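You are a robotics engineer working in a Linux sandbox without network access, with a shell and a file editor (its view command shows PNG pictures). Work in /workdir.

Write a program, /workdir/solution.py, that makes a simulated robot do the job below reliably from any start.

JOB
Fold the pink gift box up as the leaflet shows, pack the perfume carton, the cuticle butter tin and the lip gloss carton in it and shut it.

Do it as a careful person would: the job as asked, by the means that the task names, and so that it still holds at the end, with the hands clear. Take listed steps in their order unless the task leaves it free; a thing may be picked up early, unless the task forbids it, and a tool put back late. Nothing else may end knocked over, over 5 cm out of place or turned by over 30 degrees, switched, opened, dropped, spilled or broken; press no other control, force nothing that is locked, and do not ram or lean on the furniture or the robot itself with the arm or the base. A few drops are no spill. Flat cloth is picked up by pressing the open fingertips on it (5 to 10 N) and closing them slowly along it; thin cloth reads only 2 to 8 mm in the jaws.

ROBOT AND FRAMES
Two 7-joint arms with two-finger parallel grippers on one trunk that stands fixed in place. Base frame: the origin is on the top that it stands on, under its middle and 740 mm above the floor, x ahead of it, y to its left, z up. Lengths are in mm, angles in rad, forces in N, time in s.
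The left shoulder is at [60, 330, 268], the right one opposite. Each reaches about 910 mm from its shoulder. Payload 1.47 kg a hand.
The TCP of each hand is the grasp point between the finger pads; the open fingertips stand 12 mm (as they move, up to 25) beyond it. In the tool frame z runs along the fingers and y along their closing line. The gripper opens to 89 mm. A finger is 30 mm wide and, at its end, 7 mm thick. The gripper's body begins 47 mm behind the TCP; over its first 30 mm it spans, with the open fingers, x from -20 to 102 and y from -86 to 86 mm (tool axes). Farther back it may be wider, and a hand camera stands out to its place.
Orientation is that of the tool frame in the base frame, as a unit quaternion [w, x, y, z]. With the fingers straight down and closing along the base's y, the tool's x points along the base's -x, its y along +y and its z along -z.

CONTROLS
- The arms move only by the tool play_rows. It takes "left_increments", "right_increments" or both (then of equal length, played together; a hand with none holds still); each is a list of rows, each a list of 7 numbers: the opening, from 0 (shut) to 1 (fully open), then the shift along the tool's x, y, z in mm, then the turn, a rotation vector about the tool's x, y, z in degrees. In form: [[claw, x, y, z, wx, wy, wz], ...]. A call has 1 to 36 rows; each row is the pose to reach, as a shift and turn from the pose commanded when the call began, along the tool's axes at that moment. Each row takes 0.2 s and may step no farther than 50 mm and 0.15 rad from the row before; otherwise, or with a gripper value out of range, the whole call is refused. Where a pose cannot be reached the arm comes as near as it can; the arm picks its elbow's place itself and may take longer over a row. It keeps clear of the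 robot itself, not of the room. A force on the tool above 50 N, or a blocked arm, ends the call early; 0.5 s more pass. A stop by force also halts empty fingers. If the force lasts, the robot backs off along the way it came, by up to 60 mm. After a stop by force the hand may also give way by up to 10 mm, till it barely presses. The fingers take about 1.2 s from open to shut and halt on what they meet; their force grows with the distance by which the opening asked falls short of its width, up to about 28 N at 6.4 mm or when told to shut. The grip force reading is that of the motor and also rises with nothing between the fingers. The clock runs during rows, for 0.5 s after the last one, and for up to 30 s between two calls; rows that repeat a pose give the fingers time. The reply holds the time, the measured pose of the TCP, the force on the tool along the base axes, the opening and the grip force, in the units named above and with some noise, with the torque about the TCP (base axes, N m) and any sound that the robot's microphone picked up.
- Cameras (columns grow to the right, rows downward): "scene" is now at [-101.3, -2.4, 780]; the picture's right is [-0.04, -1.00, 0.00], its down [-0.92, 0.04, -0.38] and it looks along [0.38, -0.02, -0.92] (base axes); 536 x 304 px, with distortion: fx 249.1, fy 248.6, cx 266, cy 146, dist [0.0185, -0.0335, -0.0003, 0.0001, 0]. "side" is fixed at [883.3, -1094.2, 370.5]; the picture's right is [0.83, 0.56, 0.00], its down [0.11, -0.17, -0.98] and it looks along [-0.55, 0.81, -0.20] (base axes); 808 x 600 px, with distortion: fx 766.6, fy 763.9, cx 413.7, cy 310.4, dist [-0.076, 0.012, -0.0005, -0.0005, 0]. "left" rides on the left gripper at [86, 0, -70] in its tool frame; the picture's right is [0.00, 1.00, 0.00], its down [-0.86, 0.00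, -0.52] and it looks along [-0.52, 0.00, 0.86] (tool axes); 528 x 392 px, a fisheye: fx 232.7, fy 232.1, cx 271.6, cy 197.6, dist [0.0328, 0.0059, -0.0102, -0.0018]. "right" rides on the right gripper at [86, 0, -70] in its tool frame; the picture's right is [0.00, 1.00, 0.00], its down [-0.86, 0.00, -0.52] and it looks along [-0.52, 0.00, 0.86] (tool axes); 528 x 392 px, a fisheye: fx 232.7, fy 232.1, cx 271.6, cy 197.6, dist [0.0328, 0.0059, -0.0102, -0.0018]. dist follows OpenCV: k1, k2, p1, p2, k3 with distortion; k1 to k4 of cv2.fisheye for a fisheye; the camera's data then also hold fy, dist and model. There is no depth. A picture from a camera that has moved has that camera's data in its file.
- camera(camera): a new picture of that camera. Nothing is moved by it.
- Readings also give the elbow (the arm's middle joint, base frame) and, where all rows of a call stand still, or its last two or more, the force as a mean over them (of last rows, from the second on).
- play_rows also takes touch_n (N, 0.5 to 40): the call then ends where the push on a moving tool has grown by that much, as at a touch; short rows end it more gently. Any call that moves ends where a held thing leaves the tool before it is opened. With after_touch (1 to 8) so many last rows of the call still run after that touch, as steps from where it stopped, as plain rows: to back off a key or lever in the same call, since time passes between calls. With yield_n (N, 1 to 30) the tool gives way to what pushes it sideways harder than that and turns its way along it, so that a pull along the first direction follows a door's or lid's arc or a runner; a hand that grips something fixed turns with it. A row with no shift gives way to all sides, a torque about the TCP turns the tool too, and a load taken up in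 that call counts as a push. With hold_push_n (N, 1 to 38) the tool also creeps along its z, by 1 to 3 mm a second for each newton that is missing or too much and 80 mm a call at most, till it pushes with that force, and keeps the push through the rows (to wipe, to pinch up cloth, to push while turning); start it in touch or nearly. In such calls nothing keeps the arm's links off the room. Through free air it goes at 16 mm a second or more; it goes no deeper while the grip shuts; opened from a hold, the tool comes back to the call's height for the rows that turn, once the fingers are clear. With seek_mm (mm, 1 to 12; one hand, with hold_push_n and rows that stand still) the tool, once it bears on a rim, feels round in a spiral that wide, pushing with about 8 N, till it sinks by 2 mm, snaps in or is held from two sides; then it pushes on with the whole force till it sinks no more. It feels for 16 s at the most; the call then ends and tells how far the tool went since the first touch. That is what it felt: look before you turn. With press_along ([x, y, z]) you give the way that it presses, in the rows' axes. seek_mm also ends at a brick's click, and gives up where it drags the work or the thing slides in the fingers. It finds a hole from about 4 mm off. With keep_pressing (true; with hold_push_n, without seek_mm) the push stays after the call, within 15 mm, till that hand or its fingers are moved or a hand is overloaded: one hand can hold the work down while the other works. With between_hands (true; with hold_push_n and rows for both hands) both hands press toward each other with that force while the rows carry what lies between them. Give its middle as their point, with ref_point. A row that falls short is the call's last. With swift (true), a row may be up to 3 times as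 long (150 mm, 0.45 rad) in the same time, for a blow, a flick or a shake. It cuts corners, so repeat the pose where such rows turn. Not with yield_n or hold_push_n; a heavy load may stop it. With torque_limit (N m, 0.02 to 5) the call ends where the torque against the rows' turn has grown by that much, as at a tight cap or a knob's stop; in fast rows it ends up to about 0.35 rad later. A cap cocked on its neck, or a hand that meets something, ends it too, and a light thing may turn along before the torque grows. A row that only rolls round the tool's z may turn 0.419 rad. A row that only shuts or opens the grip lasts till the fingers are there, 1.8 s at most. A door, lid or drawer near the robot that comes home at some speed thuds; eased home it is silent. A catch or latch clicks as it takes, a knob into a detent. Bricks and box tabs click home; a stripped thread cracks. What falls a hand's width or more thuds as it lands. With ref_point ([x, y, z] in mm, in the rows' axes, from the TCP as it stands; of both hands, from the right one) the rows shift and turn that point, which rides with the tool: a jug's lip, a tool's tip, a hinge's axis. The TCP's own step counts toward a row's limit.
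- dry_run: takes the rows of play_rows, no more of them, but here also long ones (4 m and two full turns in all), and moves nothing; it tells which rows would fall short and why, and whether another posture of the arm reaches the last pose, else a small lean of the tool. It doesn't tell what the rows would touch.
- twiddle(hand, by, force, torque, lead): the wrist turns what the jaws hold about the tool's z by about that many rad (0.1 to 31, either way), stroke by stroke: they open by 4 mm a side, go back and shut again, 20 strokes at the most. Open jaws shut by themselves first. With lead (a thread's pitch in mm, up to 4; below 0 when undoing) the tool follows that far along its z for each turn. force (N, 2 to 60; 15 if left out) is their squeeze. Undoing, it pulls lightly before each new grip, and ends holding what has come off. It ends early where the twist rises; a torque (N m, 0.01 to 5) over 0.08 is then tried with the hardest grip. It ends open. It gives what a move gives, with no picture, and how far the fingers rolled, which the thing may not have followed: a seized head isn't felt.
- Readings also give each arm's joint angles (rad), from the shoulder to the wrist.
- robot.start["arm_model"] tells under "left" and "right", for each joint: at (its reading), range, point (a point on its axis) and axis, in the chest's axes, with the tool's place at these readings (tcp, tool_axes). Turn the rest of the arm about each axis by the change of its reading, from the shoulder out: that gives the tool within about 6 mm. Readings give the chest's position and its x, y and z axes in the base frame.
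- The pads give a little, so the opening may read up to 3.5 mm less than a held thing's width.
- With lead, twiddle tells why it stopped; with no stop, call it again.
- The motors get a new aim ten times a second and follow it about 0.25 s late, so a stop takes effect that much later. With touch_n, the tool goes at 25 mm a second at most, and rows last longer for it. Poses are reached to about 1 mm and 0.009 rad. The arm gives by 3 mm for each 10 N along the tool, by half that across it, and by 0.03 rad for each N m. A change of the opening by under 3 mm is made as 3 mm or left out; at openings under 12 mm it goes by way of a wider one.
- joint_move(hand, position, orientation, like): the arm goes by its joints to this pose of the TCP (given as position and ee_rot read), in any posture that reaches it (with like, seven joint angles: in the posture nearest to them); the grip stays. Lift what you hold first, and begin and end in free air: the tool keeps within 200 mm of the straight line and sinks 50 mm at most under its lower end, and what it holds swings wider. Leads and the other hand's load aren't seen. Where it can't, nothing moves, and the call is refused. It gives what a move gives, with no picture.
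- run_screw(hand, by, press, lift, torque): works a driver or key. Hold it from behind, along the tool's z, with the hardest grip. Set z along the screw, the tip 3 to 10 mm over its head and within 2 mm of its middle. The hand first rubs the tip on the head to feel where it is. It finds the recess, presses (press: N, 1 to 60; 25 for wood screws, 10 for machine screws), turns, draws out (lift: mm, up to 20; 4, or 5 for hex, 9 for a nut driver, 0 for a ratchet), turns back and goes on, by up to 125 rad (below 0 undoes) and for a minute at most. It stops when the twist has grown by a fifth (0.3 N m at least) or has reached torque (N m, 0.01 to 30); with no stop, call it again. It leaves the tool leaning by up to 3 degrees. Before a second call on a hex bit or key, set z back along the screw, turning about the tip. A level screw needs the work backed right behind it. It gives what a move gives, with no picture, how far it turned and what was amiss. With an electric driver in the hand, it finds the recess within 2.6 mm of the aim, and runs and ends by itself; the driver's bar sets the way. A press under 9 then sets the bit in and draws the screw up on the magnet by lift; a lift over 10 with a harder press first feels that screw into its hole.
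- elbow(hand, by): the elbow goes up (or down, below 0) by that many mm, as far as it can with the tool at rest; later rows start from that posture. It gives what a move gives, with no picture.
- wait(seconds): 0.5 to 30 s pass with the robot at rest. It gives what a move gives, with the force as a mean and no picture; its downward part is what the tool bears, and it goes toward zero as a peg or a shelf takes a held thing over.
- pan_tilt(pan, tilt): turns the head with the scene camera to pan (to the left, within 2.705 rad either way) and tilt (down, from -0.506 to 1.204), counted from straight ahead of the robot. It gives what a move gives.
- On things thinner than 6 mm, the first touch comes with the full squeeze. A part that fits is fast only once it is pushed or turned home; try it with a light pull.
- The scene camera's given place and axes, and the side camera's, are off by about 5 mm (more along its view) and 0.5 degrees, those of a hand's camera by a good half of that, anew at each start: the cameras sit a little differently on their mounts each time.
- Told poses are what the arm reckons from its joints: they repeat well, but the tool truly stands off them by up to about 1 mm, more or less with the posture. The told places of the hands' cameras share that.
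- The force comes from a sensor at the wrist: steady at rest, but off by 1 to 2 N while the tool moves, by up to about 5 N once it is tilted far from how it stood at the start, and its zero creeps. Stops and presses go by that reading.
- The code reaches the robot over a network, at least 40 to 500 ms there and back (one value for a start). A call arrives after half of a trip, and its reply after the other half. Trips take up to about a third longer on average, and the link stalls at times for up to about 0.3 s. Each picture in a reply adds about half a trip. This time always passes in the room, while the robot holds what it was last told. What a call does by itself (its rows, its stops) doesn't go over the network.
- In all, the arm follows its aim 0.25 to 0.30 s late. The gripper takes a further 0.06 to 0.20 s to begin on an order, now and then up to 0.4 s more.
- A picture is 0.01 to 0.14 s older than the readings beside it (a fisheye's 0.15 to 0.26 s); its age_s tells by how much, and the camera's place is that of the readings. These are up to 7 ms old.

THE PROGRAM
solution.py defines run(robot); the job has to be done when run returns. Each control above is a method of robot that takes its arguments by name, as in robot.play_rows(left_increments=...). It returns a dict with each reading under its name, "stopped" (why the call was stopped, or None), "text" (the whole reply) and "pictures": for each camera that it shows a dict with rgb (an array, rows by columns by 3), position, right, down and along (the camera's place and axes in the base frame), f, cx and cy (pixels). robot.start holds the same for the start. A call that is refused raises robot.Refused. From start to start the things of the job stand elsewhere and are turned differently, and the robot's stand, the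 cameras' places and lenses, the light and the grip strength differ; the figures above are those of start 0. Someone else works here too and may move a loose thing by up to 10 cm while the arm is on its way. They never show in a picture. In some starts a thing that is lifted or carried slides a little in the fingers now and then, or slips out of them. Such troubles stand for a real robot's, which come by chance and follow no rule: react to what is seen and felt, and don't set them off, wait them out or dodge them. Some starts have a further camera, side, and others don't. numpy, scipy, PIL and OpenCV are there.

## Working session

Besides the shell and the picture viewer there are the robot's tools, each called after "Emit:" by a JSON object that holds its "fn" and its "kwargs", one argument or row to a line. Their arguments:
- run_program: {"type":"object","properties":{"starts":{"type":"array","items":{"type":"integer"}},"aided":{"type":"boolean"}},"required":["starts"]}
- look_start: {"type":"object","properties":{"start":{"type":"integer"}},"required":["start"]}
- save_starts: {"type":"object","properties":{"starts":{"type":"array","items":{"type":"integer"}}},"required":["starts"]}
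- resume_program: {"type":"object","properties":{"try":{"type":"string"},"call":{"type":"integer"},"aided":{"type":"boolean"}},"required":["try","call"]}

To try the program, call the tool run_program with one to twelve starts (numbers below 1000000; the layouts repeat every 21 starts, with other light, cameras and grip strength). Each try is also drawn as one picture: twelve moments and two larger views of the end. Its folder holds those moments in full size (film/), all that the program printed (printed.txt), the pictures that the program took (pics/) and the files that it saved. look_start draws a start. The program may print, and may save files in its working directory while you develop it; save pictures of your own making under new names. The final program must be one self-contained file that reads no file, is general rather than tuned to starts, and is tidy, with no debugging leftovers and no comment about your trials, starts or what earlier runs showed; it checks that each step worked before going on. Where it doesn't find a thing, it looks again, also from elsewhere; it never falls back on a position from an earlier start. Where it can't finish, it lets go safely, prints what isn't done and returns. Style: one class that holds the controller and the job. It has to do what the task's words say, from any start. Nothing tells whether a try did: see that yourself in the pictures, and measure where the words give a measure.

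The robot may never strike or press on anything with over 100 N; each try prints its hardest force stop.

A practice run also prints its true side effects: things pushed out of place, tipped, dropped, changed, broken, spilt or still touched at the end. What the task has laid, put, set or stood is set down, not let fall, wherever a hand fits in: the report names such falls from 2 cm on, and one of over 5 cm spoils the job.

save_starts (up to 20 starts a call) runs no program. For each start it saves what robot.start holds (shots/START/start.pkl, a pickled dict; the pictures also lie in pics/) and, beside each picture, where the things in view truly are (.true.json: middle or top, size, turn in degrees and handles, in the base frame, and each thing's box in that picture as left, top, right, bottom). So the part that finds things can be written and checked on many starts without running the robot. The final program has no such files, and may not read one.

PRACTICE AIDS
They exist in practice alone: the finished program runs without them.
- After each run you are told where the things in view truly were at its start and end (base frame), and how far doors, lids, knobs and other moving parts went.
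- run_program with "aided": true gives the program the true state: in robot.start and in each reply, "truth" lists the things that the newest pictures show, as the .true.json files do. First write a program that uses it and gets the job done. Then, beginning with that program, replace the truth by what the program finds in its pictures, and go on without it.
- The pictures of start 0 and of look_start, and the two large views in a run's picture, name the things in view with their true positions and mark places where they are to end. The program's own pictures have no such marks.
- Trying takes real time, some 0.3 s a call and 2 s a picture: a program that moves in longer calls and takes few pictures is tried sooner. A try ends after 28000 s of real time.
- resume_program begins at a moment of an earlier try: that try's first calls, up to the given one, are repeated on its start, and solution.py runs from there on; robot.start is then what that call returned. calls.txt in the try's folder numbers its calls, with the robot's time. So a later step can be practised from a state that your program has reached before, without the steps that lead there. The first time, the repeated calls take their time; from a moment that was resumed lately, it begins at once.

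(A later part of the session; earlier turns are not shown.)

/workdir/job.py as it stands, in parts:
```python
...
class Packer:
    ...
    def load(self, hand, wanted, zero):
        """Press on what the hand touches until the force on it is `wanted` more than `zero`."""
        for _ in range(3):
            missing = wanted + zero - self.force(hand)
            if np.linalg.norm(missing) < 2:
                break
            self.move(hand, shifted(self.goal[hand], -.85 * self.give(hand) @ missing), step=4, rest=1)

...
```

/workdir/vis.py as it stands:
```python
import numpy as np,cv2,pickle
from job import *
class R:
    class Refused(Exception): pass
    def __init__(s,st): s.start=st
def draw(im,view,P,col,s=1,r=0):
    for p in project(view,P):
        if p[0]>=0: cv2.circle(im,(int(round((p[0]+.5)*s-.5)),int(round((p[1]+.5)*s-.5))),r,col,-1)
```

Emit:
{"fn": "resume_program", "kwargs": {
  "try": "072_start21",
  "call": 356,
  "aided": true
}}

```text
start 21: the program ran to its end; ended at 1101 s after 50 calls; force stops 0; side effects: none; picture: runs/076_start21/film.png
truly, at the start (base frame, mm): pink gift box middle [195.0, -210.0, 2.0], turned 90.0 degrees; perfume carton middle [242.0, 240.0, 13.0], turned -6.0 degrees; pink gift box inside top [191.0, -210.0, 3.0], turned 90.0 degrees; cuticle butter tin middle [234.0, 160.0, 13.0], turned -6.0 degrees; lip gloss carton middle [249.0, 309.0, 13.0], turned -6.0 degrees; pink gift box right front ear middle [279.0, -96.0, 2.0], turned to -0.0 degrees (shut 90.0, open 0.0); pink gift box front wall middle [281.0, -210.0, 2.0], turned to 0.0 degrees (shut 90.0, open 0.0); present tray middle [241.0, 230.0, 5.0], turned -6.0 degrees; pink gift box right outer wall middle [195.0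, -85.0, 2.0], turned to -0.0 degrees (shut 90.0, open 0.0); pink gift box right wall top middle [194.0, -51.0, 2.0], turned to 0.0 degrees (shut 90.0, open 0.0); pink gift box left front ear middle [280.0, -324.0, 2.0], turned to -0.0 degrees (shut 90.0, open 0.0); pink gift box right inner wall middle [194.0, -16.0, 2.0], turned to 0.0 degrees (shut 90.0, open 0.0); pink gift box left outer wall middle [196.0, -335.0, 2.0], turned to -0.0 degrees (shut 90.0, open 0.0); pink gift box right back ear middle [111.0, -97.0, 2.0], turned to 0.0 degrees (shut 90.0, open 0.0); pink gift box back wall middle [110.0, -211.0, 2.0], turned to -0.0 degrees (shut 90.0, open 0.0)
truly, at the end (base frame, mm): pink gift box middle [303.0, -204.0, 2.0], turned 89.0 degrees; perfume carton middle [242.0, 240.0, 13.0], turned -6.0 degrees; pink gift box inside top [299.0, -204.0, 3.0], turned 89.0 degrees; cuticle butter tin middle [234.0, 160.0, 13.0], turned -6.0 degrees; lip gloss carton middle [249.0, 309.0, 13.0], turned -6.0 degrees; pink gift box right front ear middle [336.0, -113.0, 32.0], turned to 84.2 degrees (shut 90.0, open 0.0); pink gift box right back ear middle [275.0, -110.0, 32.0], turned to 81.6 degrees (shut 90.0, open 0.0); pink gift box left lid wing middle [246.0, -308.0, 117.0], turned to 0.3 degrees (shut 90.0, open 0.0); pink gift box right lid wing middle [251.0, -98.0, 117.0], turned to 0.2 degrees (shut 90.0, open 0.0); pink gift box left wall top middle [301.0, -294.0, 64.0], turned to 93.8 degrees (shut 90.0, open 0.0); pink gift box right outer wall middle [306.0, -79.0, 2.0], turned to 0.0 degrees (shut 90.0, open 0.0); pink gift box right wall top middle [307.0, -44.0, 2.0], turned to 0.0 degrees (shut 90.0, open 0.0); pink gift box front wall middle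 [357.0, -205.0, 33.0], turned to 90.1 degrees (shut 90.0, open 0.0); pink gift box left inner wall middle [301.0, -291.0, 33.0], turned to 85.5 degrees (shut 90.0, open 0.0); pink gift box left outer wall middle [301.0, -298.0, 33.0], turned to 89.6 degrees (shut 90.0, open 0.0); pink gift box left front ear middle [331.0, -295.0, 32.0], turned to 89.5 degrees (shut 90.0, open 0.0)
truly, parts that move: pink gift box right front ear turns from 90 (shut) to 0 (open) degrees: -0 at the start, -0 to 91.2 on the way, 84.2 at the end; pink gift box front wall turns from 90 (shut) to 0 (open) degrees: 0 at the start, 0 to 91.1 on the way, 90.1 at the end; pink gift box right outer wall turns from 90 (shut) to 0 (open) degrees: -0 at the start, -0 to 2.7 on the way, 0 at the end; pink gift box right wall top turns from 90 (shut) to 0 (open) degrees: 0 at the start, 0 to 0 on the way, 0 at the end; pink gift box left front ear turns from 90 (shut) to 0 (open) degrees: -0 at the start, -0 to 90.1 on the way, 89.5 at the end; pink gift box right inner wall turns from 90 (shut) to 0 (open) degrees: 0 at the start, 0 to 0 on the way, -0 at the end; pink gift box left outer wall turns from 90 (shut) to 0 (open) degrees: -0 at the start, -0 to 90.4 on the way, 89.6 at the end; pink gift box right back ear turns from 90 (shut) to 0 (open) degrees: 0 at the start, 0 to 91.5 on the way, 81.6 at the end
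#370 key [-234.  -10.   27.] 46 | 0 1 27 [ 0. -1.  0.]
#371 key [-164.  -10.   33.] 46 | 4 4 34 [ 0. -1.  0.]
#372 key [-169.  -10.   29.] 34 | 4 4 33 [ 0. -1.  0.]
#373 key [-173.  -10.   24.] 22 | 5 4 33 [ 0. -1.  0.]
#374 key [-177.  -10.   21.] 12 | 5 4 33 [ 0. -1.  0.]
#375 key [-175.  -10.   35.] 7 | 11 5 35 [-1. -2. -1.]
#376 key [-159.  -10.   63.] 8 | 27 9 36 [-3. -1. -2.]
#377 key [-133.  -10.   84.] 8 | 57 2 25 [-2. -2.  0.]
#378 key [-101.  -10.   93.] 8 | 81 -1 16 [-1. -0.  1.]
#379 key [-151.  -10.   71.] 7 | 45 0 24 [ 0. -1.  0.]
#380 key [-177.  -10.  135.] 14 | 45 1 26 [ 0. -1. -0.]
#382 key [-150.  -10.   58.] 0 | 50 2 26 [-0. -1. -0.]
#383 key [-124.  -10.   76.] 0 | 71 3 28 [-1. -0.  1.]
#384 key [-91. -10.  81.] 0 | 90 10 38 [-2. -1.  1.]
#385 key [-87. -10.  76.] 0 | 90 17 52 [-4.  2.  6.]
#402   ! heard: click, click
```

```bash
cd /workdir; cut -c1-230 runs/076_start21/full.txt
```

```text
#356 [0/0] 0.6 right [ 306.2 -199.3   89.6] None
#358 [5/1]  confirm left 0.87 109 err u-1.9 v-0.5 y-0.6 i-=28-5
#363 [19/1] square right [-0.8  0.2  0.   2.4  0.5  1.3 -1.1] [-0.7, 0.161, -0.061, 2.388, 0.443, 1.3, -1.096] | be+=90 fe+=84 i-=27 back=72 t-=1 front=83 | l[-0.  0.  0.] r[ 0. -1.  0.] [ 303. -198.   89.]
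#365 [23/1] nudged 2.8 | be+=92 back=89 | l[-1. -0.  1.] r[ 0. -1.  0.] [ 303. -200.   90.]
#367 [26/1] between | fe+=81 be+=82 back=81 | l[-0. -0. -0.] r[-0. -1.  0.] [ 303. -200.   90.]
#369 [35/1] square 5.4248675727087665 [ 1.4 -2.4 -8. ] | fe+=90 be+=90 front=91 back=89 | l[ 8.  7. 27.] r[ 0. -1.  0.] [ 301. -203.   89.]
#370 [37/1]* key [-234.  -10.   27.] 46 | 0 1 27 [ 0. -1.  0.]
#371 [42/1]* key [-164.  -10.   33.] 46 | 4 4 34 [ 0. -1.  0.]
#372 [44/1]* key [-169.  -10.   29.] 34 | 4 4 33 [ 0. -1.  0.]
#373 [46/1]* key [-173.  -10.   24.] 22 | 5 4 33 [ 0. -1.  0.]
#374 [48/1]* key [-177.  -10.   21.] 12 | 5 4 33 [ 0. -1.  0.]
#375 [51/1]* key [-175.  -10.   35.] 7 | 11 5 35 [-1. -2. -1.]
#376 [53/1]* key [-159.  -10.   63.] 8 | 27 9 36 [-3. -1. -2.]
#377 [56/1]* key [-133.  -10.   84.] 8 | 57 2 25 [-2. -2.  0.]
#378 [60/1]* key [-101.  -10.   93.] 8 | 81 -1 16 [-1. -0.  1.]
#379 [64/1]   ! stopped in row 6 (right hand): the held thing left the tool; the commanded pose is now the measured one
#379 [64/1]* key [-151.  -10.   71.] 7 | 45 0 24 [ 0. -1.  0.]
#380 [68/1]* key [-177.  -10.  135.] 14 | 45 1 26 [ 0. -1. -0.]
#380 [68/1] caged | i-=26 front=90 | l[ 5.  5. 27.] r[ 0. -1. -0.] [ 302. -205.   89.]
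#382 [77/1]* key [-150.  -10.   58.] 0 | 50 2 26 [-0. -1. -0.]
#383 [80/1]* key [-124.  -10.   76.] 0 | 71 3 28 [-1. -0.  1.]
#384 [83/1]* key [-91. -10.  81.] 0 | 90 10 38 [-2. -1.  1.]
#385 [86/1]* key [-87. -10.  76.] 0 | 90 17 52 [-4.  2.  6.]
#385 [86/1] raised | fe+=91 t-=17 i-=52 o-=90 fe-=90 be-=90 | l[ 4.  5. 26.] r[-4.  2.  6.] [ 303. -205.   89.]
#386 [89/1] ridge [-85.1 -10.2  74. ] | t-=37 i-=50 | l[ 4.  5. 27.] r[ 0.  1. 11.] [ 303. -205.   89.]
#387 [92/1] ridge [-82.8 -10.2  69.3] | t-=66 i-=41 | l[ 4.  5. 26.] r[ 0. -2.  9.] [ 303. -205.   89.]
#388 [95/1] ridge [-80.3  -8.1  63.2] | t-=83 be+=91 i-=42 o-=86 fe-=89 be-=89 | l[ 4.  5. 27.] r[ 0. -1.  7.] [ 303. -205.   89.]
#389 [98/1] ridge [-78.3  -8.1  61.4] | i-=45 | l[ 3.  4. 26.] r[ 0. -0.  6.] [ 303. -205.   89.]
#391 [115/1] off | i-=29 t-=46 | l[ 3.  4. 24.] r[ 1. -1. -0.] [ 303. -205.   89.]
#394 [142/1] rolled | i-=105 o-=90 t-=70 | l[ 3.  3. 26.] r[-6. -0.  6.] [ 305. -206.   89.]
#395 [145/1] shut 9.2 | i-=110 | l[ 4.  4. 26.] r[-12.   1.   7.] [ 305. -205.   89.]
#398 [153/1] centred 9.2 [-93.6 -10.   13.6] |  | l[ 4.  3. 26.] r[ 4. -0.  0.] [ 304. -205.   89.]
#399 [156/1] open | i-=104 t-=75 | l[ 3.  3. 26.] r[ 0. -0.  0.] [ 305. -206.   89.]
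#401 [164/1] above |  | l[ 4.  3. 27.] r[ 0. -1.  0.] [ 305. -206.   89.]
#402 [168/1]*   ! heard: click, click
#403 [175/1] pressed | t-=95 i-=86 | l[ 2.  3. 26.] r[ 7. -0. 27.] [ 305. -206.   89.]
#406 [189/1]   ! stopped in row 3 (left hand): the held thing left the tool; the commanded pose is now the measured one
```

```bash
cd /workdir; python - <<'EOF'
import pickle,numpy as np
from scipy.spatial.transform import Rotation as Ro
L=pickle.load(open(f'runs/076_start21/log.pkl','rb'))
for k,r in enumerate(L):
    n=357+k
    if n in (364,365,367,368,369,380,385,389,391,394,398,403):
        w,x,y,z=r['left_ee_rot']; R=Ro.from_quat([x,y,z,w]).as_matrix()
        print(n,r['left_position'],np.round(np.array(r['left_position'])+R[:,2]*20,1),np.round(np.degrees(np.arctan2(R[1,1],R[0,1])),1),r['left_opening'],r['left_wrist_force'])
EOF
sed -n 1,217p src/a_base.py
```

```text
364 [281.3, -108.3, 59.9] [ 280.1 -108.2   39.9] -90.5 2.8 [-0.2, -0.3, 0.2]
365 [295.2, -112.0, 48.3] [ 288.1 -111.8   29.6] -91.3 2.8 [0.1, -0.7, 1.0]
367 [307.1, -111.7, 38.0] [ 302.2 -111.5   18.6] -91.2 44.0 [0.1, -0.4, -0.4]
368 [307.1, -111.6, 38.0] [ 302.2 -111.4   18.6] -91.2 3.2 [0.0, -0.3, -0.4]
369 [308.5, -114.0, 30.0] [ 303.7 -113.9   10.6] -91.0 2.8 [-6.8, 7.8, 27.4]
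380 [309.5, -115.8, 30.0] [ 304.8 -115.8   10.6] -91.1 3.2 [-5.2, 4.6, 26.8]
385 [309.7, -116.2, 29.9] [ 305.  -116.2   10.5] -91.1 3.2 [-4.8, 3.8, 26.1]
389 [309.6, -116.3, 30.1] [ 305.  -116.3   10.6] -91.1 3.2 [-4.3, 3.3, 25.7]
391 [309.9, -116.6, 30.1] [ 305.3 -116.6   10.6] -91.2 3.2 [-4.0, 2.6, 24.4]
394 [311.1, -116.5, 29.9] [ 306.5 -116.5   10.4] -91.0 3.2 [-3.3, 3.4, 25.6]
398 [311.2, -116.5, 29.9] [ 306.6 -116.5   10.4] -91.1 3.2 [-3.3, 3.6, 25.5]
403 [311.4, -116.8, 29.9] [ 306.8 -116.8   10.4] -91.1 3.2 [-3.0, 2.4, 26.3]
"""Folds the pink gift box, packs the three presents and shuts the lid.

Box frame: u runs along the floor's long side, v from the front wall to the lid, z up. Lengths are in mm and
angles in degrees. Every step is a set of hand poses in that frame; a planner picks the hands and the place on
the table where the step can be done, and the box is looked at before and after it.
"""
import contextlib
import functools
import itertools
import re
from collections import namedtuple

import cv2
import numpy as np
from scipy.linalg import block_diag
from scipy.ndimage import grey_erosion, map_coordinates
from scipy.spatial.transform import Rotation

Pose = namedtuple('Pose', 'p R o')  # TCP position, tool axes, opening
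Solid = namedtuple('Solid', 'thickness points outs plates')
Fit = namedtuple('Fit', 'state mounts covariance share latest count')  # shares of the outline in sight that were found

X, Y, Z = np.eye(3)
HANDS = ('left', 'right')
CAMERAS = (*HANDS, 'scene')
OTHER = {'left': 'right', 'right': 'left'}
SHOULDER = {'left': np.array([60., 330, 268]), 'right': np.array([60., -330, 268])}
UPPER_ARM, FOREARM, WRIST_BACK, WRIST_ASIDE = 297.7, 351.2, 247., 76.
OPEN = 88.7
CARD = 3.
LEAFLET = (420., 152., 265.)  # width, depth and height of the leaning board
TABLE, TRAY = (1220., 810.), (240., 130.)
EDGE_NOISE, MODEL_NOISE = 1.3, 1.2  # how far a seen edge may be off, in pixels, and a reckoned one, in mm

# The presents: their size, how far down from the top their colour shows, and the way into the box. Each station of
# that way has the present's u and v, its height over the floor, its tilt toward the box's middle and its twist.
Present = namedtuple('Present', 'length width height shown way')
PRESENTS = {
    'perfume carton': Present(70, 36, 18, 1, ((-24, 0, 80, 8, 0), (-26, 2, 14, 12, 0), (-30, 6, 4, 14, 0), (-52, 10, 3, 15, 0))),
    'cuticle butter tin': Present(47, 47, 17, 7, ((17, 6, 80, 3, 0), (18, 14, 14, 3, 0), (18, 16, 4, 3, 0), (3, 22, 3, 0, 0))),
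    'lip gloss carton': Present(95, 20, 17, 17, ((14, -4, 80, 4, 45), (14, -4, 29, 4, 45), (36, 0, 29, 10, 0), (54, 0, 26, 14, 0),
                                                 (54, 2, 4, 14, 0), (55, 9, 3, 14, 0))),
}

# Spots where open fingertips press on the flat blank to drag it, and to twist it (on small panels, which turn
# easily), and the share of the fingertips' way and turn that the blank follows.
DRAG_SPOTS = np.array([(0, 0, 0), (0, 85, 0), (0, 160, 0)], float)
TWIST_SPOTS = np.array([(u, v, 0) for u in (114, -114) for v in (130, 42, -42)], float)
DRAG_SHARE, TWIST_SHARE = .65, .34

# Places (x, y, yaw) of the box that the planner tries, and the cost from which it takes them all to be equally bad.
STEPS, LATTICE, CEILING = np.array([20., 20, 15]), (36, 51), 12.
PLACES = np.indices((*LATTICE, 24)).reshape(3, -1).T * STEPS + [-60, -500, 0]

# Balls (x, y, z, radius) round the camera post, and round the room that an arm takes up over its own foot.
POST = np.array([(0, 0, 25, 52), (60, 0, 100, 32), (0, 0, 100, 40), (-85, 0, 100, 40)]
                + [(15 - .23 * z, 0, z, 30) for z in range(160, 800, 55)], float)
COLUMN = {hand: np.array([(*SHOULDER[hand][:2], z, 62 if z < 200 else 100) for z in range(30, 600, 70)])
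          for hand in HANDS}


def _panels():
    """Panels of the blank, parents first: name -> (parent, point on the crease, way out from it, outline)."""
    def span(u, v0, v1):
        return [(-u, v0), (u, v0), (u, v1), (-u, v1)]
    panels = {
        'floor': (None, (0, 0), (0, 0), span(93.3, -54, 54)),
        'front': ('floor', (0, -54), (0, -1), span(90, -117, -54)),
        'back': ('floor', (0, 54), (0, 1), span(90, 54, 117)),
        'lid': ('back', (0, 117), (0, 1), span(82, 117, 221.4)),
        'tuck': ('lid', (0, 221.4), (0, 1), span(82, 221.4, 278)),
    }
    ear = [(90, 57), (139, 57), (139, 98), (120, 113), (90, 113)]
    sides = {
        'front ear': ('front', 90, [(u, -v) for u, v in ear]),
        'back ear': ('back', 90, ear),
        'outer': ('floor', 93.3, [(93.3, -54), (156.3, -54), (156.3, 54), (93.3, 54)]),
        'top': ('outer', 156.3, [(156.3, -51), (163.3, -51), (163.3, 51), (156.3, 51)]),
        'inner': ('top', 163.3, [(163.3, -51), (225, -48), (225, 48), (163.3, 51)]),
        'wing': ('lid', 82, [(82, 120), (103, 128), (124, 148), (139, 175), (139, 198), (82, 217)]),
    }
    for side in (1, -1):
        for name, (parent, crease, outline) in sides.items():
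            parent = (parent, side) if parent in sides else parent
            panels[name, side] = (parent, (side * crease, 0), (side, 0), [(side * u, v) for u, v in outline])
    return panels


PANELS = _panels()
CREASES = list(PANELS)[1:]


class Failed(Exception):
    """The job cannot go on."""


class Blocked(Exception):
    """A move did not get where it was meant to."""


def unit(v):
    v = np.asarray(v, float)
    return v / np.maximum(np.linalg.norm(v, axis=-1, keepdims=True), 1e-9)


def dot(a, b):
    return np.sum(a * b, axis=-1)


def wrap(angle):
    return (angle + 180) % 360 - 180


def heading(v):
    return np.degrees(np.arctan2(v[..., 1], v[..., 0]))


def cos(angle):
    return np.cos(np.radians(angle))


def sin(angle):
    return np.sin(np.radians(angle))


def turn(axis, angle):
    """Matrix that turns about an axis, for one angle or for many."""
    skew, angle = np.cross(np.eye(3), unit(axis)), np.asarray(angle)[..., None, None]
    return np.eye(3) + sin(angle) * skew + (1 - cos(angle)) * skew @ skew


def shortfall(value, wanted, scale):
    """Cost that grows as a clearance falls below what is wanted."""
    return (np.maximum(np.subtract(wanted, value), 0) / scale) ** 2


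def risk(gap, wanted):
    """Cost of a gap: slight where it is ample, and steep below what is wanted."""
    return shortfall(gap, wanted, wanted / 2) + shortfall(gap, 3 * wanted, 3 * wanted)


def nearness(places, others, distance, angle):
    """For each place, about how many of the others lie within a distance and an angle of it."""
    apart = places[:, None] - np.reshape(others, (-1, 3))
    return np.exp(-np.sum((apart[..., :2] / distance) ** 2, -1) - (wrap(apart[..., 2]) / angle) ** 2).sum(1)


def aim(camera, lean=(0, 0)):
    """Axes of a tool that points down with its camera toward `camera`, its rear end leaning toward u and v."""
    z = -unit([np.tan(np.radians(lean[0])), np.tan(np.radians(lean[1])), 1])
    x = np.array([camera[0], camera[1], 0.])
    x = unit(x - z * (x @ z))
    return np.column_stack([x, np.cross(z, x), z])


def reach(opening):
    """How far the fingertips stand beyond the TCP."""
    return np.sqrt(55 ** 2 - (opening / 2 - 8.9) ** 2) - 29.7


def tip_at(point, R, opening=0., x=0., y=0.):
    """Pose that brings the spot (x, y) of the fingertips' plane to `point`."""
    return Pose(np.asarray(point, float) - R @ [x, y, reach(opening)], R, opening)


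def shifted(pose, by):
    return pose._replace(p=pose.p + by)


def backed(pose, distance):
    """A pose drawn back along its fingers."""
    return shifted(pose, -pose.R[..., 2] * distance)


def placed(pose, place):
    """A pose of the box frame in the base frame, for one place (x, y, yaw) of the box or for many."""
    place = np.asarray(place, float)
    B = turn(Z, place[..., 2])
    return Pose(B @ pose.p + place * [1, 1, 0], B @ pose.R, pose.o)


def spread(points, place):
    """Points of the box frame in the base frame, for one place of the box or for many."""
    place = np.asarray(place, float)
    return points @ np.swapaxes(turn(Z, place[..., 2]), -1, -2) + (place * [1, 1, 0])[..., None, :]


def slid(places, spot, shift, twist):
    """Places of the box after it has been shifted, and twisted about one of its spots."""
    twisted = places + Z * twist
    return twisted + shift + (spread(spot[None], places) - spread(spot[None], twisted))[..., 0, :]


def panel_frames(folds):
    """Turn and shift that take each panel from the flat blank to its place at these crease angles."""
    frames = {None: (np.eye(3), np.zeros(3))}
    for name, (parent, crease, out, _) in PANELS.items():
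        R, t = frames[parent]
        angle = folds.get(name, 0)
        if angle:
            hinge, fold = np.array([*crease, CARD / 2]), turn(np.cross([*out, 0], Z), angle)
            R, t = R @ fold, t + R @ (hinge - fold @ hinge)
        frames[name] = (R, t)
    return frames


def box_points(folds):
    """Corners, edge middles and middles of all panels."""
    points = []
    for name, (R, t) in panel_frames(folds).items():
        if name:
            corners = np.array([(u, v, CARD / 2) for u, v in PANELS[name][3]])
            points.append(np.vstack([corners, (corners + np.roll(corners, 1, 0)) / 2, corners.mean(0)]) @ R.T + t)
    points = np.vstack(points)
    return points[np.unique(np.round(points / 18), axis=0, return_index=True)[1]]
```

```bash
cd /workdir; cat src/a_c_class.py src/d_see.py; for r in runs/072_start*; do tail -1 $r/full.txt | cut -c1-100; done
```

```text
class Packer:
    def __init__(self, robot):
        self.robot = robot
        self.reading = robot.start
        self.goal = {hand: self.measured(hand) for hand in HANDS}
        self.busy = set()  # hands that hold something
        self.folds = dict.fromkeys(PANELS, 0.)
        self.place = self.table = self.leaflet = self.tray = None
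        self.presents, self.hints = {}, {}  # name -> where it has been seen, and where it should be once it has been handled
        self.picked = None  # the hand that has a present, and the pose in which it took it
        self.packing_sides = (1, -1)
        self.creased, self.locked = set(), set()  # sides whose ridge has been bent, and whose tabs are home
        self.clicks = 0
        self.shunned = []  # places of the box where the present step has gone wrong
        self.caution = 0  # further room to leave round the arms, once one of them has brushed something
        self.doubts = {}  # crease -> by how much its angle may be off until the next look
        self.mounts = np.zeros(6 * len(CAMERAS))  # shift and turn of each camera on its mount
        self.mount_doubt = np.diag(np.repeat([3, .4, 3, .4, 6, .6], 3) ** 2)
        self.lenses = {}  # each hand's camera in the frame of its tool
        for hand in HANDS:
            view, tool = self.view(hand, robot.start['pictures'][hand]), self.goal[hand]
            self.lenses[hand] = {**view, 'position': (view['told'] - tool.p) @ tool.R, 'axes': tool.R.T @ view['axes']}

    # ---- Seeing

    def mounted(self, view, mounts):
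        """A view with its camera shifted and turned on its mount."""
        axes = np.column_stack([view[key] for key in ('right', 'down', 'along')])
        shift, swing = mounts.reshape(-1, 2, 3)[CAMERAS.index(view['name'])]
        return {**view, 'position': view['told'] + axes @ shift,
                'axes': axes @ Rotation.from_rotvec(np.radians(swing)).as_matrix()}

    def blinds(self, camera, poses):
        """Balls round the parts of the robot that may hide things from a camera."""
        arms = [self.posture(hand, pose)[0][16 * (hand == camera):] for hand, pose in poses.items()]
        return np.vstack([POST[:None if camera in HANDS else 9], *arms])

    def view(self, camera, picture=None):
        picture = picture or self.call('camera', camera=camera)['pictures'][camera]
        balls = self.blinds(camera, {hand: self.measured(hand) for hand in HANDS})
        return self.mounted({**picture, 'name': camera, 'told': np.array(picture['position']),
                             'maps': colours(picture['rgb']), 'balls': balls}, self.mounts)

    @staticmethod
    def slopes(shape, frames, state):
        """How a shape's rims move with each number of its state."""
        here = rim(shape, frames(state))
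        return np.array([(rim(shape, frames(state + .1 * step)) - here) * 10 for step in np.eye(len(state))])

    def sight_lines(self, view, shape, frames, slopes):
        """The points of an outline that a camera has in sight, the way across it at each, how far they move that
        way with the shape's state and the cameras' mounts, and the size of a pixel there."""
        on, points, across = contour(shape, frames, view['position'])
        seen = in_sight(view, points)
        if shape is not BLANK and self.locked:
            seen &= ~covers(BLANK, box_frames(self.box_state()), view['position'], points - view['position'], .98)
        points, across, rays = points[seen], across[seen], points[seen] - view['position']
        mounts = np.zeros((len(points), len(CAMERAS), 6))
        mounts[:, CAMERAS.index(view['name'])] = -np.c_[across @ view['axes'], np.radians(np.cross(rays, across)) @ view['axes']]
        rates = np.c_[dot(slopes[:, on][:, seen], across).T, mounts.reshape(len(points), 6 * len(CAMERAS))]
        return points, across, rates, np.linalg.norm(rays, axis=1) / view['f']

    def fit(self, views, shape, frames, colour, state, doubt, expected=None):
        """Adjust the state of a shape until its outline lies on the edges of a colour in the pictures.

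        `expected` and `doubt` are the mean and the spread of what was known before.
        """
        count = len(state)
        expected = np.r_[state if expected is None else expected, self.mounts]
        state = np.r_[state, self.mounts]
        known = np.linalg.inv(block_diag(np.diag(np.square(doubt)), self.mount_doubt))
        for span in (16, 12, 8, 6, 4, 4, 4):
            now, slopes = frames(state[:count]), self.slopes(shape, frames, state[:count])
            rows = []
            for view in (self.mounted(view, state[count:]) for view in views):
                points, across, rates, pixel = self.sight_lines(view, shape, now, slopes)
                offsets, clear = find_edges(view, colour, points, across, span) if len(points) else (pixel, pixel)
                rows.append(np.c_[rates, offsets * pixel, clear, np.hypot(pixel * max(span / 3, EDGE_NOISE), MODEL_NOISE)])
            latest, rows = len(rows[-1]), np.vstack(rows)
            rates, (offsets, clear, noise), step = rows[:, :-3], rows[:, -3:].T, np.zeros(len(state))
            for scale in (3, 2, 1.3, 1, 1):
                weights = clear / (1 + ((offsets - rates @ step) / scale / noise) ** 2) ** 2 / noise ** 2
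                covariance = np.linalg.inv(known + rates.T * weights @ rates)
                step = covariance @ (rates.T @ (weights * offsets) + known @ (expected - state))
            state = state + step
        found = (clear > .5) & (abs(offsets - rates @ step) < noise)
        return Fit(state[:count], state[count:], covariance, found.sum() / (len(found) + 4),
                   found[len(found) - latest:].sum() / (latest + 4), len(found))

    def viewpoints(self, hand, centre):
        """Poses of a hand, beginning with the one that it has, from which its camera may see a spot on the table."""
        poses = [self.goal[hand]]
        for bearing, (out, height, lean), roll in itertools.product(
                range(0, 360, 30), ((50, 200, 0), (70, 320, 0), (170, 270, 10), (260, 230, 25), (150, 430, 0), (280, 400, 15)),
                (-70, 0, 70)):
            away = np.array([cos(bearing), sin(bearing), 0])
            R = aim((cos(bearing + roll), sin(bearing + roll)), away * lean)
            poses.append(Pose(centre * [1, 1, 0] + away * out + Z * height - R @ self.lenses[hand]['position'], R, poses[0].o))
        return poses

    def best_view(self, shape, frames, state, covariance, wanted, taken):
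        """Go where a hand's camera best brings the doubt about a shape down to what is wanted, and take a picture."""
        now, slopes, known = frames(state), self.slopes(shape, frames, state), np.linalg.inv(covariance)
        options = []
        for hand in set(HANDS) - self.busy:
            poses, lens = self.viewpoints(hand, rim(shape, now).mean(0)), self.lenses[hand]
            stack = self.stack(poses)
            costs, balls = self.arm_cost(hand, stack)
            costs += shortfall(self.gap(balls[:, :-4], self.card(10)), 45, 15)
            costs += .3 + np.linalg.norm(stack.p - stack.p[0], axis=1) / 800 + (1 - stack.R[:, :, 0] @ stack.R[0, :, 0]) / 8
            costs[0] = 0
            for k in np.argsort(costs)[:90]:
                eye = poses[k].p + poses[k].R @ lens['position']
                if costs[k] > 3 or any(view['name'] == hand and np.linalg.norm(view['told'] - eye) < 70 for view in taken):
                    continue
                view = {**lens, 'position': eye, 'axes': poses[k].R @ lens['axes'],
                        'balls': self.blinds(hand, {hand: poses[k], OTHER[hand]: self.goal[OTHER[hand]]})}
                *_, rates, pixel = self.sight_lines(view, shape, now, slopes)
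                after = np.linalg.inv(known + rates.T * (.5 / np.hypot(pixel * EDGE_NOISE, MODEL_NOISE) ** 2) @ rates)
                excess = np.log(np.maximum(np.sqrt(np.diag(after)) / wanted, .8) / .8).sum()
                options.append((excess + .5 * costs[k], k, hand, poses[k]))
        for _, k, hand, pose in sorted(options, key=lambda option: option[:3])[:4]:
            with contextlib.suppress(Blocked):
                if k:
                    self.travel(hand, pose)
                return self.view(hand)
        return self.view('scene')

    def scan_creases(self, views, state, expected, doubt):
        """Try all angles for the creases in much doubt, and keep those at which the box covers the most pink."""
        sights, centre = [], rim(BLANK, box_frames(state)).mean(0)
        for view in views:
            ahead = unit(centre - view['position'])
            right = unit(np.cross(ahead, view['axes'][:, 1]))
            points = centre + grid(*[np.sinh(np.linspace(-1.5, 1.5, 70)) * 170] * 2) @ [right, np.cross(ahead, right), Z]
            points = points[in_sight(view, points)]
            if len(points):
                score = (2 * ramp(view['maps']['pink'], .25, .55) - 1) * view['maps']['lit']
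                sights.append((view['position'], points - view['position'], sample(score, project(view, points[None]))[0]))

        def merit(trial):
            frames = box_frames(trial)
            return (sum(score[covers(BLANK, frames, eye, rays)].sum() for eye, rays, score in sights)
                    - 6 * np.log1p(((trial - expected) / doubt) ** 2).sum())
        loose = [k for k in range(3, len(state)) if doubt[k] >= 8]
        for k in loose * min(len(loose), 2):
            angles = np.r_[state[k], expected[k], np.arange(-32, 113, 8)]
            state = max((np.where(np.arange(len(state)) == k, angle, state) for angle in angles), key=merit)
        return state

    def box_state(self):
        return np.r_[self.place, [self.folds[name] for name in CREASES]]

    def expect(self, changes):
        """Note the angle to which each of some creases is being brought, and by how much it may miss that."""
        for name, (angle, doubt) in changes.items():
            self.folds[name] = self.folds[name] if angle is None else angle
            self.doubts[name] = max(doubt, self.doubts.get(name, 0))

    def play_in(self, crease):
        """By how much a crease may move while it is left alone."""
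        firm = self.locked and crease in ('front', 'back') or crease[1] in self.locked and crease[0] != 'wing'
        return .2 if firm or abs(self.folds[crease]) < 3 else 1.5

    def look(self, within=.7, calibrate=False):
        """Find the box's place and the creases that are in doubt, from as many viewpoints as that takes.

        While the blank is flat, its pictures also tell how the cameras sit on their mounts.
        """
        expected = state = self.box_state()
        doubt = np.r_[30, 30, 15, [self.doubts.get(name, self.play_in(name)) for name in CREASES]]
        wanted = np.r_[within, within, within / 2, np.where(doubt[3:] > 4, 1.5, np.inf),
                       np.tile([.7, .7, .7, .15, .15, .15], 2) if calibrate else [np.inf] * 12, [np.inf] * 6]
        covariance, views = block_diag(np.diag(doubt ** 2), self.mount_doubt), []

        def attempt(pictures, anew):
            place = self.search_box(pictures, state, 150, state[2] + np.arange(-48, 49, 6))[0] if anew else state[:3]
            mean = np.r_[place, expected[3:]]
            start = self.scan_creases(pictures, np.r_[place, state[3:]], mean, doubt)
            return pictures, self.fit(pictures, BLANK, box_frames, 'pink', start, doubt, mean)
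        for _ in range(8):
            views.append(self.best_view(BLANK, box_frames, state, covariance, wanted, views))
            fits = [attempt(views, False)]
            if fits[0][1].latest < .6:  # The box may have been moved, even since the picture before.
                fits += [attempt(views[first:], True) for first in {0, len(views) - 1}]
            kept, fit = max(fits, key=lambda option: option[1].latest + .15 * (len(option[0]) == len(views)))
            self.note('view', views[-1]['name'], fit)
            if fit.share > .45:
                gain = np.log(np.maximum(np.diag(covariance) / wanted ** 2, 1)
                              / np.maximum(np.diag(fit.covariance) / wanted ** 2, 1)).sum()
                views, state, covariance = kept, fit.state, fit.covariance
                self.place = state[:3]
                settled = (np.diag(covariance) < wanted ** 2).all() and len(views) > (doubt[3:].max() >= 8)
                if fit.latest > .5 and (settled or gain < .5 and len(views) > 2):
                    break
        if fit.share <= .45:
            raise Failed('the box cannot be made out')
        self.note('looked', views, expected, doubt, fit)
        self.folds.update(zip(CREASES, state[3:]))
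        self.doubts = {}
        if abs(state[3:]).max() < 1:
            self.mounts, self.mount_doubt = fit.mounts, covariance[len(state):, len(state):]

    def find_table(self, views):
        """The table's top is an oblong with wood just inside its edges and none just outside. The blank lies in front."""
        shape = solid([rectangle(*TABLE)], 1, 25)
        marks = [(shape.points * [1, 1, 0] - way * 28 * shape.outs, lambda maps, way=way: way * (2 * maps['table'] - 1), 1)
                 for way in (1, -1)]
        found, score = search(views, marks, self.place, 560, np.arange(0, 180, 1.5), 16)
        self.table = self.fit(views, shape, lying(-1), 'table', found, (20, 20, 2)).state
        self.table[2] += 180 * (self.local(self.place * [1, 1, 0], self.table)[1] > 0)
        return score

    def find_leaflet(self, views):
        """The leaflet is a leaning board with pink drawings on white that faces the table's front."""
        width, depth, height = LEAFLET
        slope, length = np.degrees(np.arctan2(height, depth)), np.hypot(depth, height)

        def drawings(maps):
            ink = ramp(maps['pink'], .3, .7)
            return np.minimum(blur(ink, 5), blur((1 - ink) * (1 - maps['wood']) * maps['lit'], 5)) * 4 - maps['wood']
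        board = grid(np.linspace(-.47, .47, 12) * width, np.linspace(.04, .8, 8) * length) @ turn(X, slope).T
        around = np.vstack([grid(np.linspace(-.5, .5, 12) * width, [-12]),
                            grid([-width / 2 - 15, width / 2 + 15], np.linspace(0, 200, 6)) @ turn(X, slope).T])
        marks = [(board, drawings, 1), (around, lambda maps: maps['wood'], .4)]
        found, score = search(views, marks, self.table, TABLE[0] / 2, self.table[2] + np.arange(-30, 31, 3), 10)
        shape = solid([np.array(rectangle(width, length)) + [0, length / 2]], 1, 12)
        self.leaflet = self.fit(views, shape, lying(0, slope), 'grey', found, (12, 12, 3)).state
        return score

    def find_tray(self, views):
        """The tray is a grey oblong on the wood, with teal and purple on it."""
        def colourful(maps):
            return blur(ramp(np.maximum(maps['cuticle butter tin'], maps['lip gloss carton']), .4, .8), 2)
        length, width = TRAY
        face = grid(np.linspace(-.45, .45, 8) * length, np.linspace(-.43, .43, 4) * width, 8)
        around = solid([rectangle(length + 28, width + 28)], 0, 25).points
        marks = [(face, lambda maps: -maps['wood'] - ramp(maps['pink'], .4, .7) * ramp(maps['lip gloss carton'], .4, .2), 2),
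                 (around, lambda maps: maps['wood'], 1), (grid(np.linspace(-.42, .42, 15) * length, [0], 20), colourful, 1)]
        found, score = search(views, marks, self.table, TABLE[0] / 2 + 60, np.arange(0, 180, 6), 8)
        shape = solid([rectangle(length, width, 16)], 10, 10)
        self.tray = self.fit(views, shape, lying(), 'grey', found, (10, 10, 5)).state
        return score

    def find_room(self, views):
        """Find the table, the leaflet and the tray. Returns how well each was seen."""
        return self.find_table(views), self.find_leaflet(views), self.find_tray(views)

    def search_box(self, views, centre, distance, yaws):
        def pink(maps):
            return ramp(maps['pink'], .25, .55) - maps['wood']
        frames = box_frames(np.r_[0, 0, 0, [self.folds[name] for name in CREASES]])
        within = rim(BLANK._replace(points=BLANK.points - 8 * BLANK.outs), frames)[::2]
        around = rim(BLANK._replace(points=BLANK.points + 10 * BLANK.outs), frames)
        around = around[(around[:, 2] < 9) & ~covers(BLANK, frames, Z * 1e4, around - Z * 1e4)][::2]
        marks = [(within, pink, 1), (around, lambda maps: -pink(maps), len(around) / len(within))]
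        return search(views, marks[:1 + (len(around) > 0)], centre, distance, yaws, 8)

    def sight(self, name, view, centre, distance):
        """Whether a picture has a present's colour within a distance of `centre`. If its outline is clear, note its place."""
        def colour(maps):
            return 2 * maps[name] - 1
        present = PRESENTS[name]
        shape, frames = present_shape(present)
        top = shape.points[::2] * [1, 1, 0] + Z * (4 + present.height)
        marks = [(np.vstack([top - 4 * shape.outs[::2], top * [.5, .3, 1]]), colour, 1),
                 (top + 9 * shape.outs[::2], lambda maps: -colour(maps), .7)]
        yaws = np.arange(0, 180, 180 if present.length == present.width else 6)
        found, score = search([view], marks, centre, distance, yaws, 3)
        fit = self.fit([view], shape, frames, name, found, (4, 4, 4))
        self.note('sight', name, score, fit, view)
        if score > 1.3 and fit.share > .45:
            self.presents[name] = fit.state
        return score > .7

    def locate(self, name):
        """Look for a present where it should be, then on the tray, in the box and between the two, then all round."""
        shape, frames = present_shape(PRESENTS[name])
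        covariance = block_diag(np.diag([400., 400, 100]), self.mount_doubt)
        wanted, taken = np.r_[.6, .6, [np.inf] * 19], []
        last, between = self.hints.get(name, self.tray), (self.tray + self.place) / 2
        around = [between + shift for shift in grid((-220, 220), (-220, 220))]
        for place in (last, last, self.tray, self.place, between, *around):
            taken.append(self.best_view(shape, frames, place, covariance, wanted, taken))
            for other in PRESENTS:
                self.sight(other, taken[-1], place, 220)
            if name in self.presents:
                return
        raise Failed(f'the {name} cannot be found')

    def survey(self):
        """Find the table, the leaflet, the tray and the blank. If one is not seen, the arms move and look again."""
        views = [self.view(camera, self.reading['pictures'][camera]) for camera in CAMERAS]
        for attempt in range(4):
            for pan in np.radians([-140, -70, 0, 70, 140]):
                self.call('pan_tilt', pan=pan, tilt=1.2)
                views.append(self.view('scene'))
            self.place, score = self.search_box(views, (100, 0), 560, np.arange(0, 360, 6))
            scores = [score, *self.find_room(views)]
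            self.note('survey', scores, views)
            if np.all(np.greater(scores, (.55, .4, .25, .45))):
                break
            for hand in HANDS:
                self.stand_aside(hand, self.posture(OTHER[hand], self.goal[OTHER[hand]])[0], shun=self.goal[hand].p)
                views.append(self.view(hand))
        else:
            raise Failed('the blank, the leaflet or the tray of presents cannot be found')
        self.place = self.fit(views, BLANK, box_frames, 'pink', self.box_state(), [20, 20, 8] + [.1] * len(CREASES)).state[:3]
        self.call('pan_tilt', pan=float(np.radians(heading(self.place - [-160, 0, 0]))), tilt=1.1)
        self.look(calibrate=True)
        self.find_room([self.mounted(view, self.mounts) for view in views])

#631 [2097/298]* PRINT Stopped: could not roll a side wall in. Not done: fold the box up, pack the p
#87 [309/84]* PRINT Stopped: could not fold the front wall up. Not done: fold the box up, pack the p
#726 [2561/344]* PRINT Stopped: could not roll a side wall in. Not done: fold the box up, pack the p
#808 [2177/322]* PRINT Stopped: could not fold the back wall up. Not done: fold the box up, pack the
#679 [2149/330]* PRINT Stopped: could not roll a side wall in. Not done: fold the box up, pack the p
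#751 [2278/347]* PRINT Stopped: could not roll a side wall in. Not done: fold the box up, pack the p
#1045 [2738/325]* PRINT Stopped: could not fold the front wall up. Not done: fold the box up, pack t
#614 [1933/236]* route left 25.7
```

```bash
cd /workdir; cat offline.py why.py dry.py sm.py
```

```text
import pickle,numpy as np
from job import *
from vis import R
ENV=pickle.load(open('/workdir/v/env.pkl','rb'))
class Stop(Exception): pass
class Off(Packer):
    def note(s,*a): pass
    def prepare(s,ways,shapes=(),**o): s.args=(ways,shapes,o); raise Stop
def make(k):
    d=Off(R(pickle.load(open(f'/workdir/shots/{k}/start.pkl','rb'))))
    for n,v in ENV[k].items(): setattr(d,n,v[0] if n=='table' else v)
    return d
def ways(d,f,*a):
    try: f(*a)
    except Stop: return d.args

def from_run(run,n,state=None):
    """Packer at call n of a run, with the state saved at or before it"""
    import glob
    k=int(run.split('start')[1].split('_')[0].strip('/'))%21
    d=Off(R(pickle.load(open(f'/workdir/shots/{min(k,19)}/start.pkl','rb'))))
    f=state or [x for x in sorted(glob.glob(run+'/at*.pkl')) if int(x[-8:-4])<=n][-1]
    for a,v in pickle.load(open(f,'rb')).items(): setattr(d,a,v[0] if a=='table' and isinstance(v,tuple) else v)
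    L=[x for x in pickle.load(open(run+'/log.pkl','rb'))[:n] if 'left_position' in x]
    d.reading=L[-1]; d.goal={h:d.measured(h) for h in HANDS}
    return d
from offline import *
def arm_terms(d,hand,pose):
    balls,roll,strain=d.posture(hand,pose); c,r=balls[:-4,:3],balls[:-4,3]
    return dict(p=pose.p.round(),strain=round(float(strain),1),roll=int(roll),wall=int((d.margins(c)[1]-r).min()),leaf=int((d.off_leaflet(c)-r).min()),post=int(d.gap(balls[:-4],POST)),own=int(d.gap(balls[:16],balls[-7:])),col=int(d.gap(balls[:20],COLUMN[OTHER[hand]])),tray=int((d.off_tray(c)-r).min()),cost=round(float(d.arm_cost(hand,pose)[0]),1)),balls
def fmt(t): return ' '.join(f'{k}={v}' for k,v in t.items())
def explain(d,ways,shapes,place):
    place=np.array(place,float); (c,),((way,hand),)=d.rate(ways,shapes,place[None]); pts=np.vstack([box_points({**d.folds,**s}) for s in ({},*shapes)]); w=spread(pts,place)
    print('cost %.1f'%c,hand,way.get('tag'),'box %.1f'%d.box_cost(pts,place[None])[0],'feet',np.minimum(*d.margins(spread(grid((-75,75),(-40,40)),place))).min().round(),'wall',d.margins(w)[1].min().round(),'leaf',d.off_leaflet(w).min().round(),'tray',d.off_tray(w).min().round())
    hb=None
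    if way.get('hold'): t,hb=arm_terms(d,OTHER[hand],placed(way['hold'],place)); print(' hold',fmt(t))
    W=way['work']
    for k in sorted(set(np.linspace(0,len(W)-1,6).round().astype(int))):
        P=placed(W[k],place); t,b=arm_terms(d,hand,P); print(' ',k,fmt(t),'gap',hb is not None and (int(min(d.gap(b[13:],hb),d.gap(b,hb[13:]))),int(d.gap(b[:13],hb[:13]))),'edge',int(np.minimum(*d.margins(P.p))))
def show_route(d,hand,target,other=None):
    way,c=d.route(hand,target,other); print('cost',c)
    ob=other and d.posture(OTHER[hand],other)[0]
    for P in way: t,b=arm_terms(d,hand,P); print(fmt(t),other and int(d.gap(b,ob)))
def plot(d,places=(),s=.35):
    im=np.full((int(1400*s),int(1500*s),3),255,np.uint8); px=lambda P:np.c_[(750-P[:,1])*s,(850-P[:,0])*s].round().astype(np.int32)
    poly=lambda o,pl,c:cv2.polylines(im,[px(spread(np.c_[o,np.zeros(len(o))],pl))],True,c,1)
    poly(rectangle(*TABLE),d.table,(0,120,200)); poly(np.array(rectangle(420,152))+[0,76],d.leaflet,(255,0,0)); poly(rectangle(*TRAY),d.tray,(0,0,0))
    for c in ((0,0),(60,330),(60,-330)): cv2.circle(im,tuple(map(int,px(np.array([c]))[0])),int(55*s),(90,90,90),1)
    for pl,c in zip([d.place,*places],[(200,0,255),(0,160,0),(255,120,0),(0,0,0)]):
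        for n,(*_,o) in PANELS.items(): poly(o,pl,c)
    return im
import sys,time
from offline import *
np.set_printoptions(precision=0,suppress=True)
class Dry(Packer):
    def note(s,*a):
        if a[0]=='plan' and not isinstance(a[1],str): s.last=(a[1],a[2])
    def look(s,*a,**k): pass
    def carry(s,hand,hold,path): s.place=path[-1].copy(); s.place[2]=wrap(s.place[2]); s.moves+='c'
    def drag(s,spots,shift,twist): s.place=slid(s.place,spots[0],shift,twist); s.moves+='t' if twist else 'd'
    def prepare(s,*a):
        s.choice=super().prepare(*a); raise Stop
    def op(s,name,res,f,*a):
        s.moves=''; t=time.process_time(); bad=''
        try: f(*a)
        except Stop: pass
        except Blocked: bad='!!'
        s.out.append(f'{name}{bad}:{s.moves}{s.last[0]:.1f}{s.last[1][0]}'+(str(s.place).replace(' ]',']').replace('[ ','[').replace('  ',' ') if s.moves else '')); s.folds.update(res)
def dry(k):
    d=Dry(R(pickle.load(open(f'/workdir/shots/{k}/start.pkl','rb'))))
    for n,v in ENV[k].items(): setattr(d,n,v[0] if n=='table' else v)
    d.out=[]; d.op('F',{'front':84},d.fold_front); d.op('T',{'tuck':24},d.lift_tuck); d.op('B',{'back':80,'lid':4},d.fold_back)
    for s,(w,e) in itertools.product((1,-1),((-1,'front ear'),(1,'back ear'))): d.op(e[0]+'+-'[s<0],{(e,s):82},d.fold_ear,s,w)
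    for s in (-1,1):
        d.op('L',{('inner',s):26,('top',s):3},d.lift_side,s); d.op('R',{},d.roll_side,s); d.lock(s)
        if s<0: d.op('tip',{'lid':-13},d.tip_lid_back)
    d.op('CT',{'tuck':88},d.crease_tuck)
    for s in (1,-1): d.op('W',{('wing',s):89},d.fold_wing,s)
    d.op('S',{'lid':76},d.shut_lid); d.op('P',{},d.press_lid)
    print(k,*d.out,flush=True)
if __name__=='__main__':
    for k in sys.argv[1:]: dry(int(k))
"""sm.py RUN [from to]: compact story of a run"""
import sys,re
a,b=(int(sys.argv[2]),int(sys.argv[3])) if len(sys.argv)>3 else (0,99999)
out=[]; last=None
for l in open(f'/workdir/runs/{sys.argv[1]}/full.txt'):
    m=re.match(r'#(\d+) \[(\d+)/(\d+)\](\*?) (.*)',l.rstrip())
    if not m: continue
    n,t,c,loud,x=m.groups(); n=int(n); last=(n,t,c)
    if not a<=n<=b: continue
    if x.startswith('STEP'): out.append(f'\n#{n} {x[5:]}:')
    elif x.startswith('PRINT'): out.append(f'<{n} '+re.sub(r'Trying again to [^:]*: |; the commanded pose.*','',x[6:])[:110]+'>')
    elif x.startswith('CRASH'): out.append(x[-400:])
    elif x.startswith('drag'): out.append('t' if not x.endswith(' 0') else 'd')
    elif x.startswith('carry'): out.append('c')
    elif re.match(r'[\d.]+ (left|right) \[',x): s=x.split(); out.append(s[0]+s[1][0])
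    elif 'heard' in x or 'leant' in x: out.append(x.strip()[2:40])
s=' '.join(out); s=re.sub(r'(?:[\d.]+[lr] ([dt]) )',r'\1',s)
print(sys.argv[1],'calls/wall/cpu',last,s)
```

```bash
cd /workdir; for k in 24 28 31 27 36; do python sm.py 072_start$k | cut -c1-420; done
```

```text
072_start24 calls/wall/cpu (87, '309', '84') 
#32 fold the front wall up: tttt<65 there is no free way for the left hand> 
#71 fold the front wall up: t<73 there is no free way for the left hand> 
#76 fold the front wall up: t<77 there is no free way for the left hand> 
#79 fold the front wall up: t<80 there is no free way for the left hand> 
#82 fold the front wall up: t<84 there is no free way for the left hand> <87 Stopped: could not fold the front wall up. Not done: fold the box up, pack the presents, shut the box.>
072_start28 calls/wall/cpu (808, '2177', '322') 
#39 fold the front wall up: dddttttttddtddtddttdddtttd7.7r <336 there is no free way for the left hand> 
#338 fold the front wall up: 11.0r <340 there is no free way for the left hand> 
#343 fold the front wall up: td11.0r <366 there is no free way for the left hand> 
#368 fold the front wall up: dtt10.3r 
#433 bend the tuck flap: 154.8r c <434 the right hand fell short> 
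#436 bend the tuck flap: 157.8r c 1.4r c 
#471 fold the back wall up: 88.1r c 228.3r c 230.0r c 10.7r c 10.6r c 10.4r c <538 the box does not come to a place where the hands can work on it> 
#540 fold the back wall up: 13.6r c 13.4r c 13.6r c 13.9r c 13.3r c 13.7r c <607 the box does not come to a place where the hands can work on it> 
#609 fold the back wall up: 17.0r c 16.4r c 16.4r c 16.6r c 16.8r c 16.4r c <671 the box does not come to a place where the hands can work on it> 
#673 fold the back wall up: 20.1r c 19.2r c 19.9r c 19.4r c 19.7r c 19.3r c <738 the box does not come to a place where the hands can work on it> 
#740 fold the back wall up: 22.6r c 22.5r c 23.2r c 22.4r c 22.4r c 22.3r c <806 the box does not come to a place where the hands can work on it> <808 Stopped: could not fold the back wall up. Not done: fold the box up, pack the presents, shut the box.>
072_start31 calls/wall/cpu (751, '2278', '347') 
#39 fold the front wall up: ttddttddd0.9l 
#158 bend the tuck flap: 178.1r c 5.9r c <171 the right hand fell short> 
#176 bend the tuck flap: 8.8r c 5.5r c 
#214 fold the back wall up: 38.5l c 0.0r 
#259 turn a front ear in: 21.1r c 1.7l c 
#304 turn a back ear in: 129.7r c 2.1r c <330 the right hand fell short> 
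#350 turn a back ear in: 5.6r c 2.5r c <378 something is in the way of the right hand> 
#393 turn a front ear in: 5.3l c 0.1r 
#432 turn a back ear in: 0.1r 
#455 bend a side flap: 92.5r c 0.5r 
#501 roll a side wall in: 15.4l c 0.0r <537 the side walls did not close over the ears> 
#562 roll a side wall in: 3.7r c 0.1r <591 the side walls did not close over the ears> 
#615 roll a side wall in: 3.0r c 0.7r 
#669 roll a side wall in: 0.6r 
#713 roll a side wall in: 1.1r c <734 stopped in row 1 (left hand): the force on the tool passed its limit at 50 N (the readings are from after the > <751 Stopped: could not roll a side wall in. Not done: fold the box up, pack the presents, shut the box.>
072_start27 calls/wall/cpu (726, '2561', '344') 
#34 fold the front wall up: ttdtdttdd0.6l 
#149 bend the tuck flap: 158.4r c 5.0r c 
#189 fold the back wall up: 9.9r c 1.3r c 
#226 turn a front ear in: 200.3l c 0.4r 
#275 turn a back ear in: 0.3r 
#303 turn a front ear in: 31.4l c 0.0r 
#344 turn a back ear in: 20.9r c 0.0r 
#384 bend a side flap: 36.1r c 0.0r 
#427 roll a side wall in: 2.0r c 0.0r <463 the side walls did not close over the ears> 
#479 roll a side wall in: 3.0r c 0.0r <516 the side walls did not close over the ears> 
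#548 roll a side wall in: 3.0r c 0.3r <583 the side walls did not close over the ears> 
#604 roll a side wall in: 3.3r c 0.6r <637 the side walls did not close over the ears> 
#663 roll a side wall in: 3.5r c 0.7r <699 the side walls did not close over the ears> <726 Stopped: could not roll a side wall in. Not done: fold the box up, pack the presents, shut the box.>
072_start36 calls/wall/cpu (614, '1933', '236') 
#34 fold the front wall up: ttt1.1l 
#94 bend the tuck flap: 208.1r c 0.1r 
#127 fold the back wall up: 4.1r c 0.0r 
#163 turn a front ear in: 37.3r c 0.0l 
#202 turn a back ear in: 171.9r c 0.0l 
#247 turn a front ear in: 1.0r c 0.1r 
#290 turn a back ear in: 0.7r 
#315 bend a side flap: 0.1r 
#344 roll a side wall in: 1384.9r c 0.0r heard: click, click 
#400 tip the lid back: 4.4l c 0.1r 
#436 bend a side flap: 4.1l c 0.1l 
#479 roll a side wall in: 2.8l c 0.3l heard: click, click 
#547 pack the perfume carton: 1.2l c <557 there is no free way for the left hand> 
#568 pack the perfume carton: 4.4l c 1.4l c <590 there is no free way for the left hand> <611 Stopped: the box cannot be made out. Not done: pack the presents, shut the box.>
```

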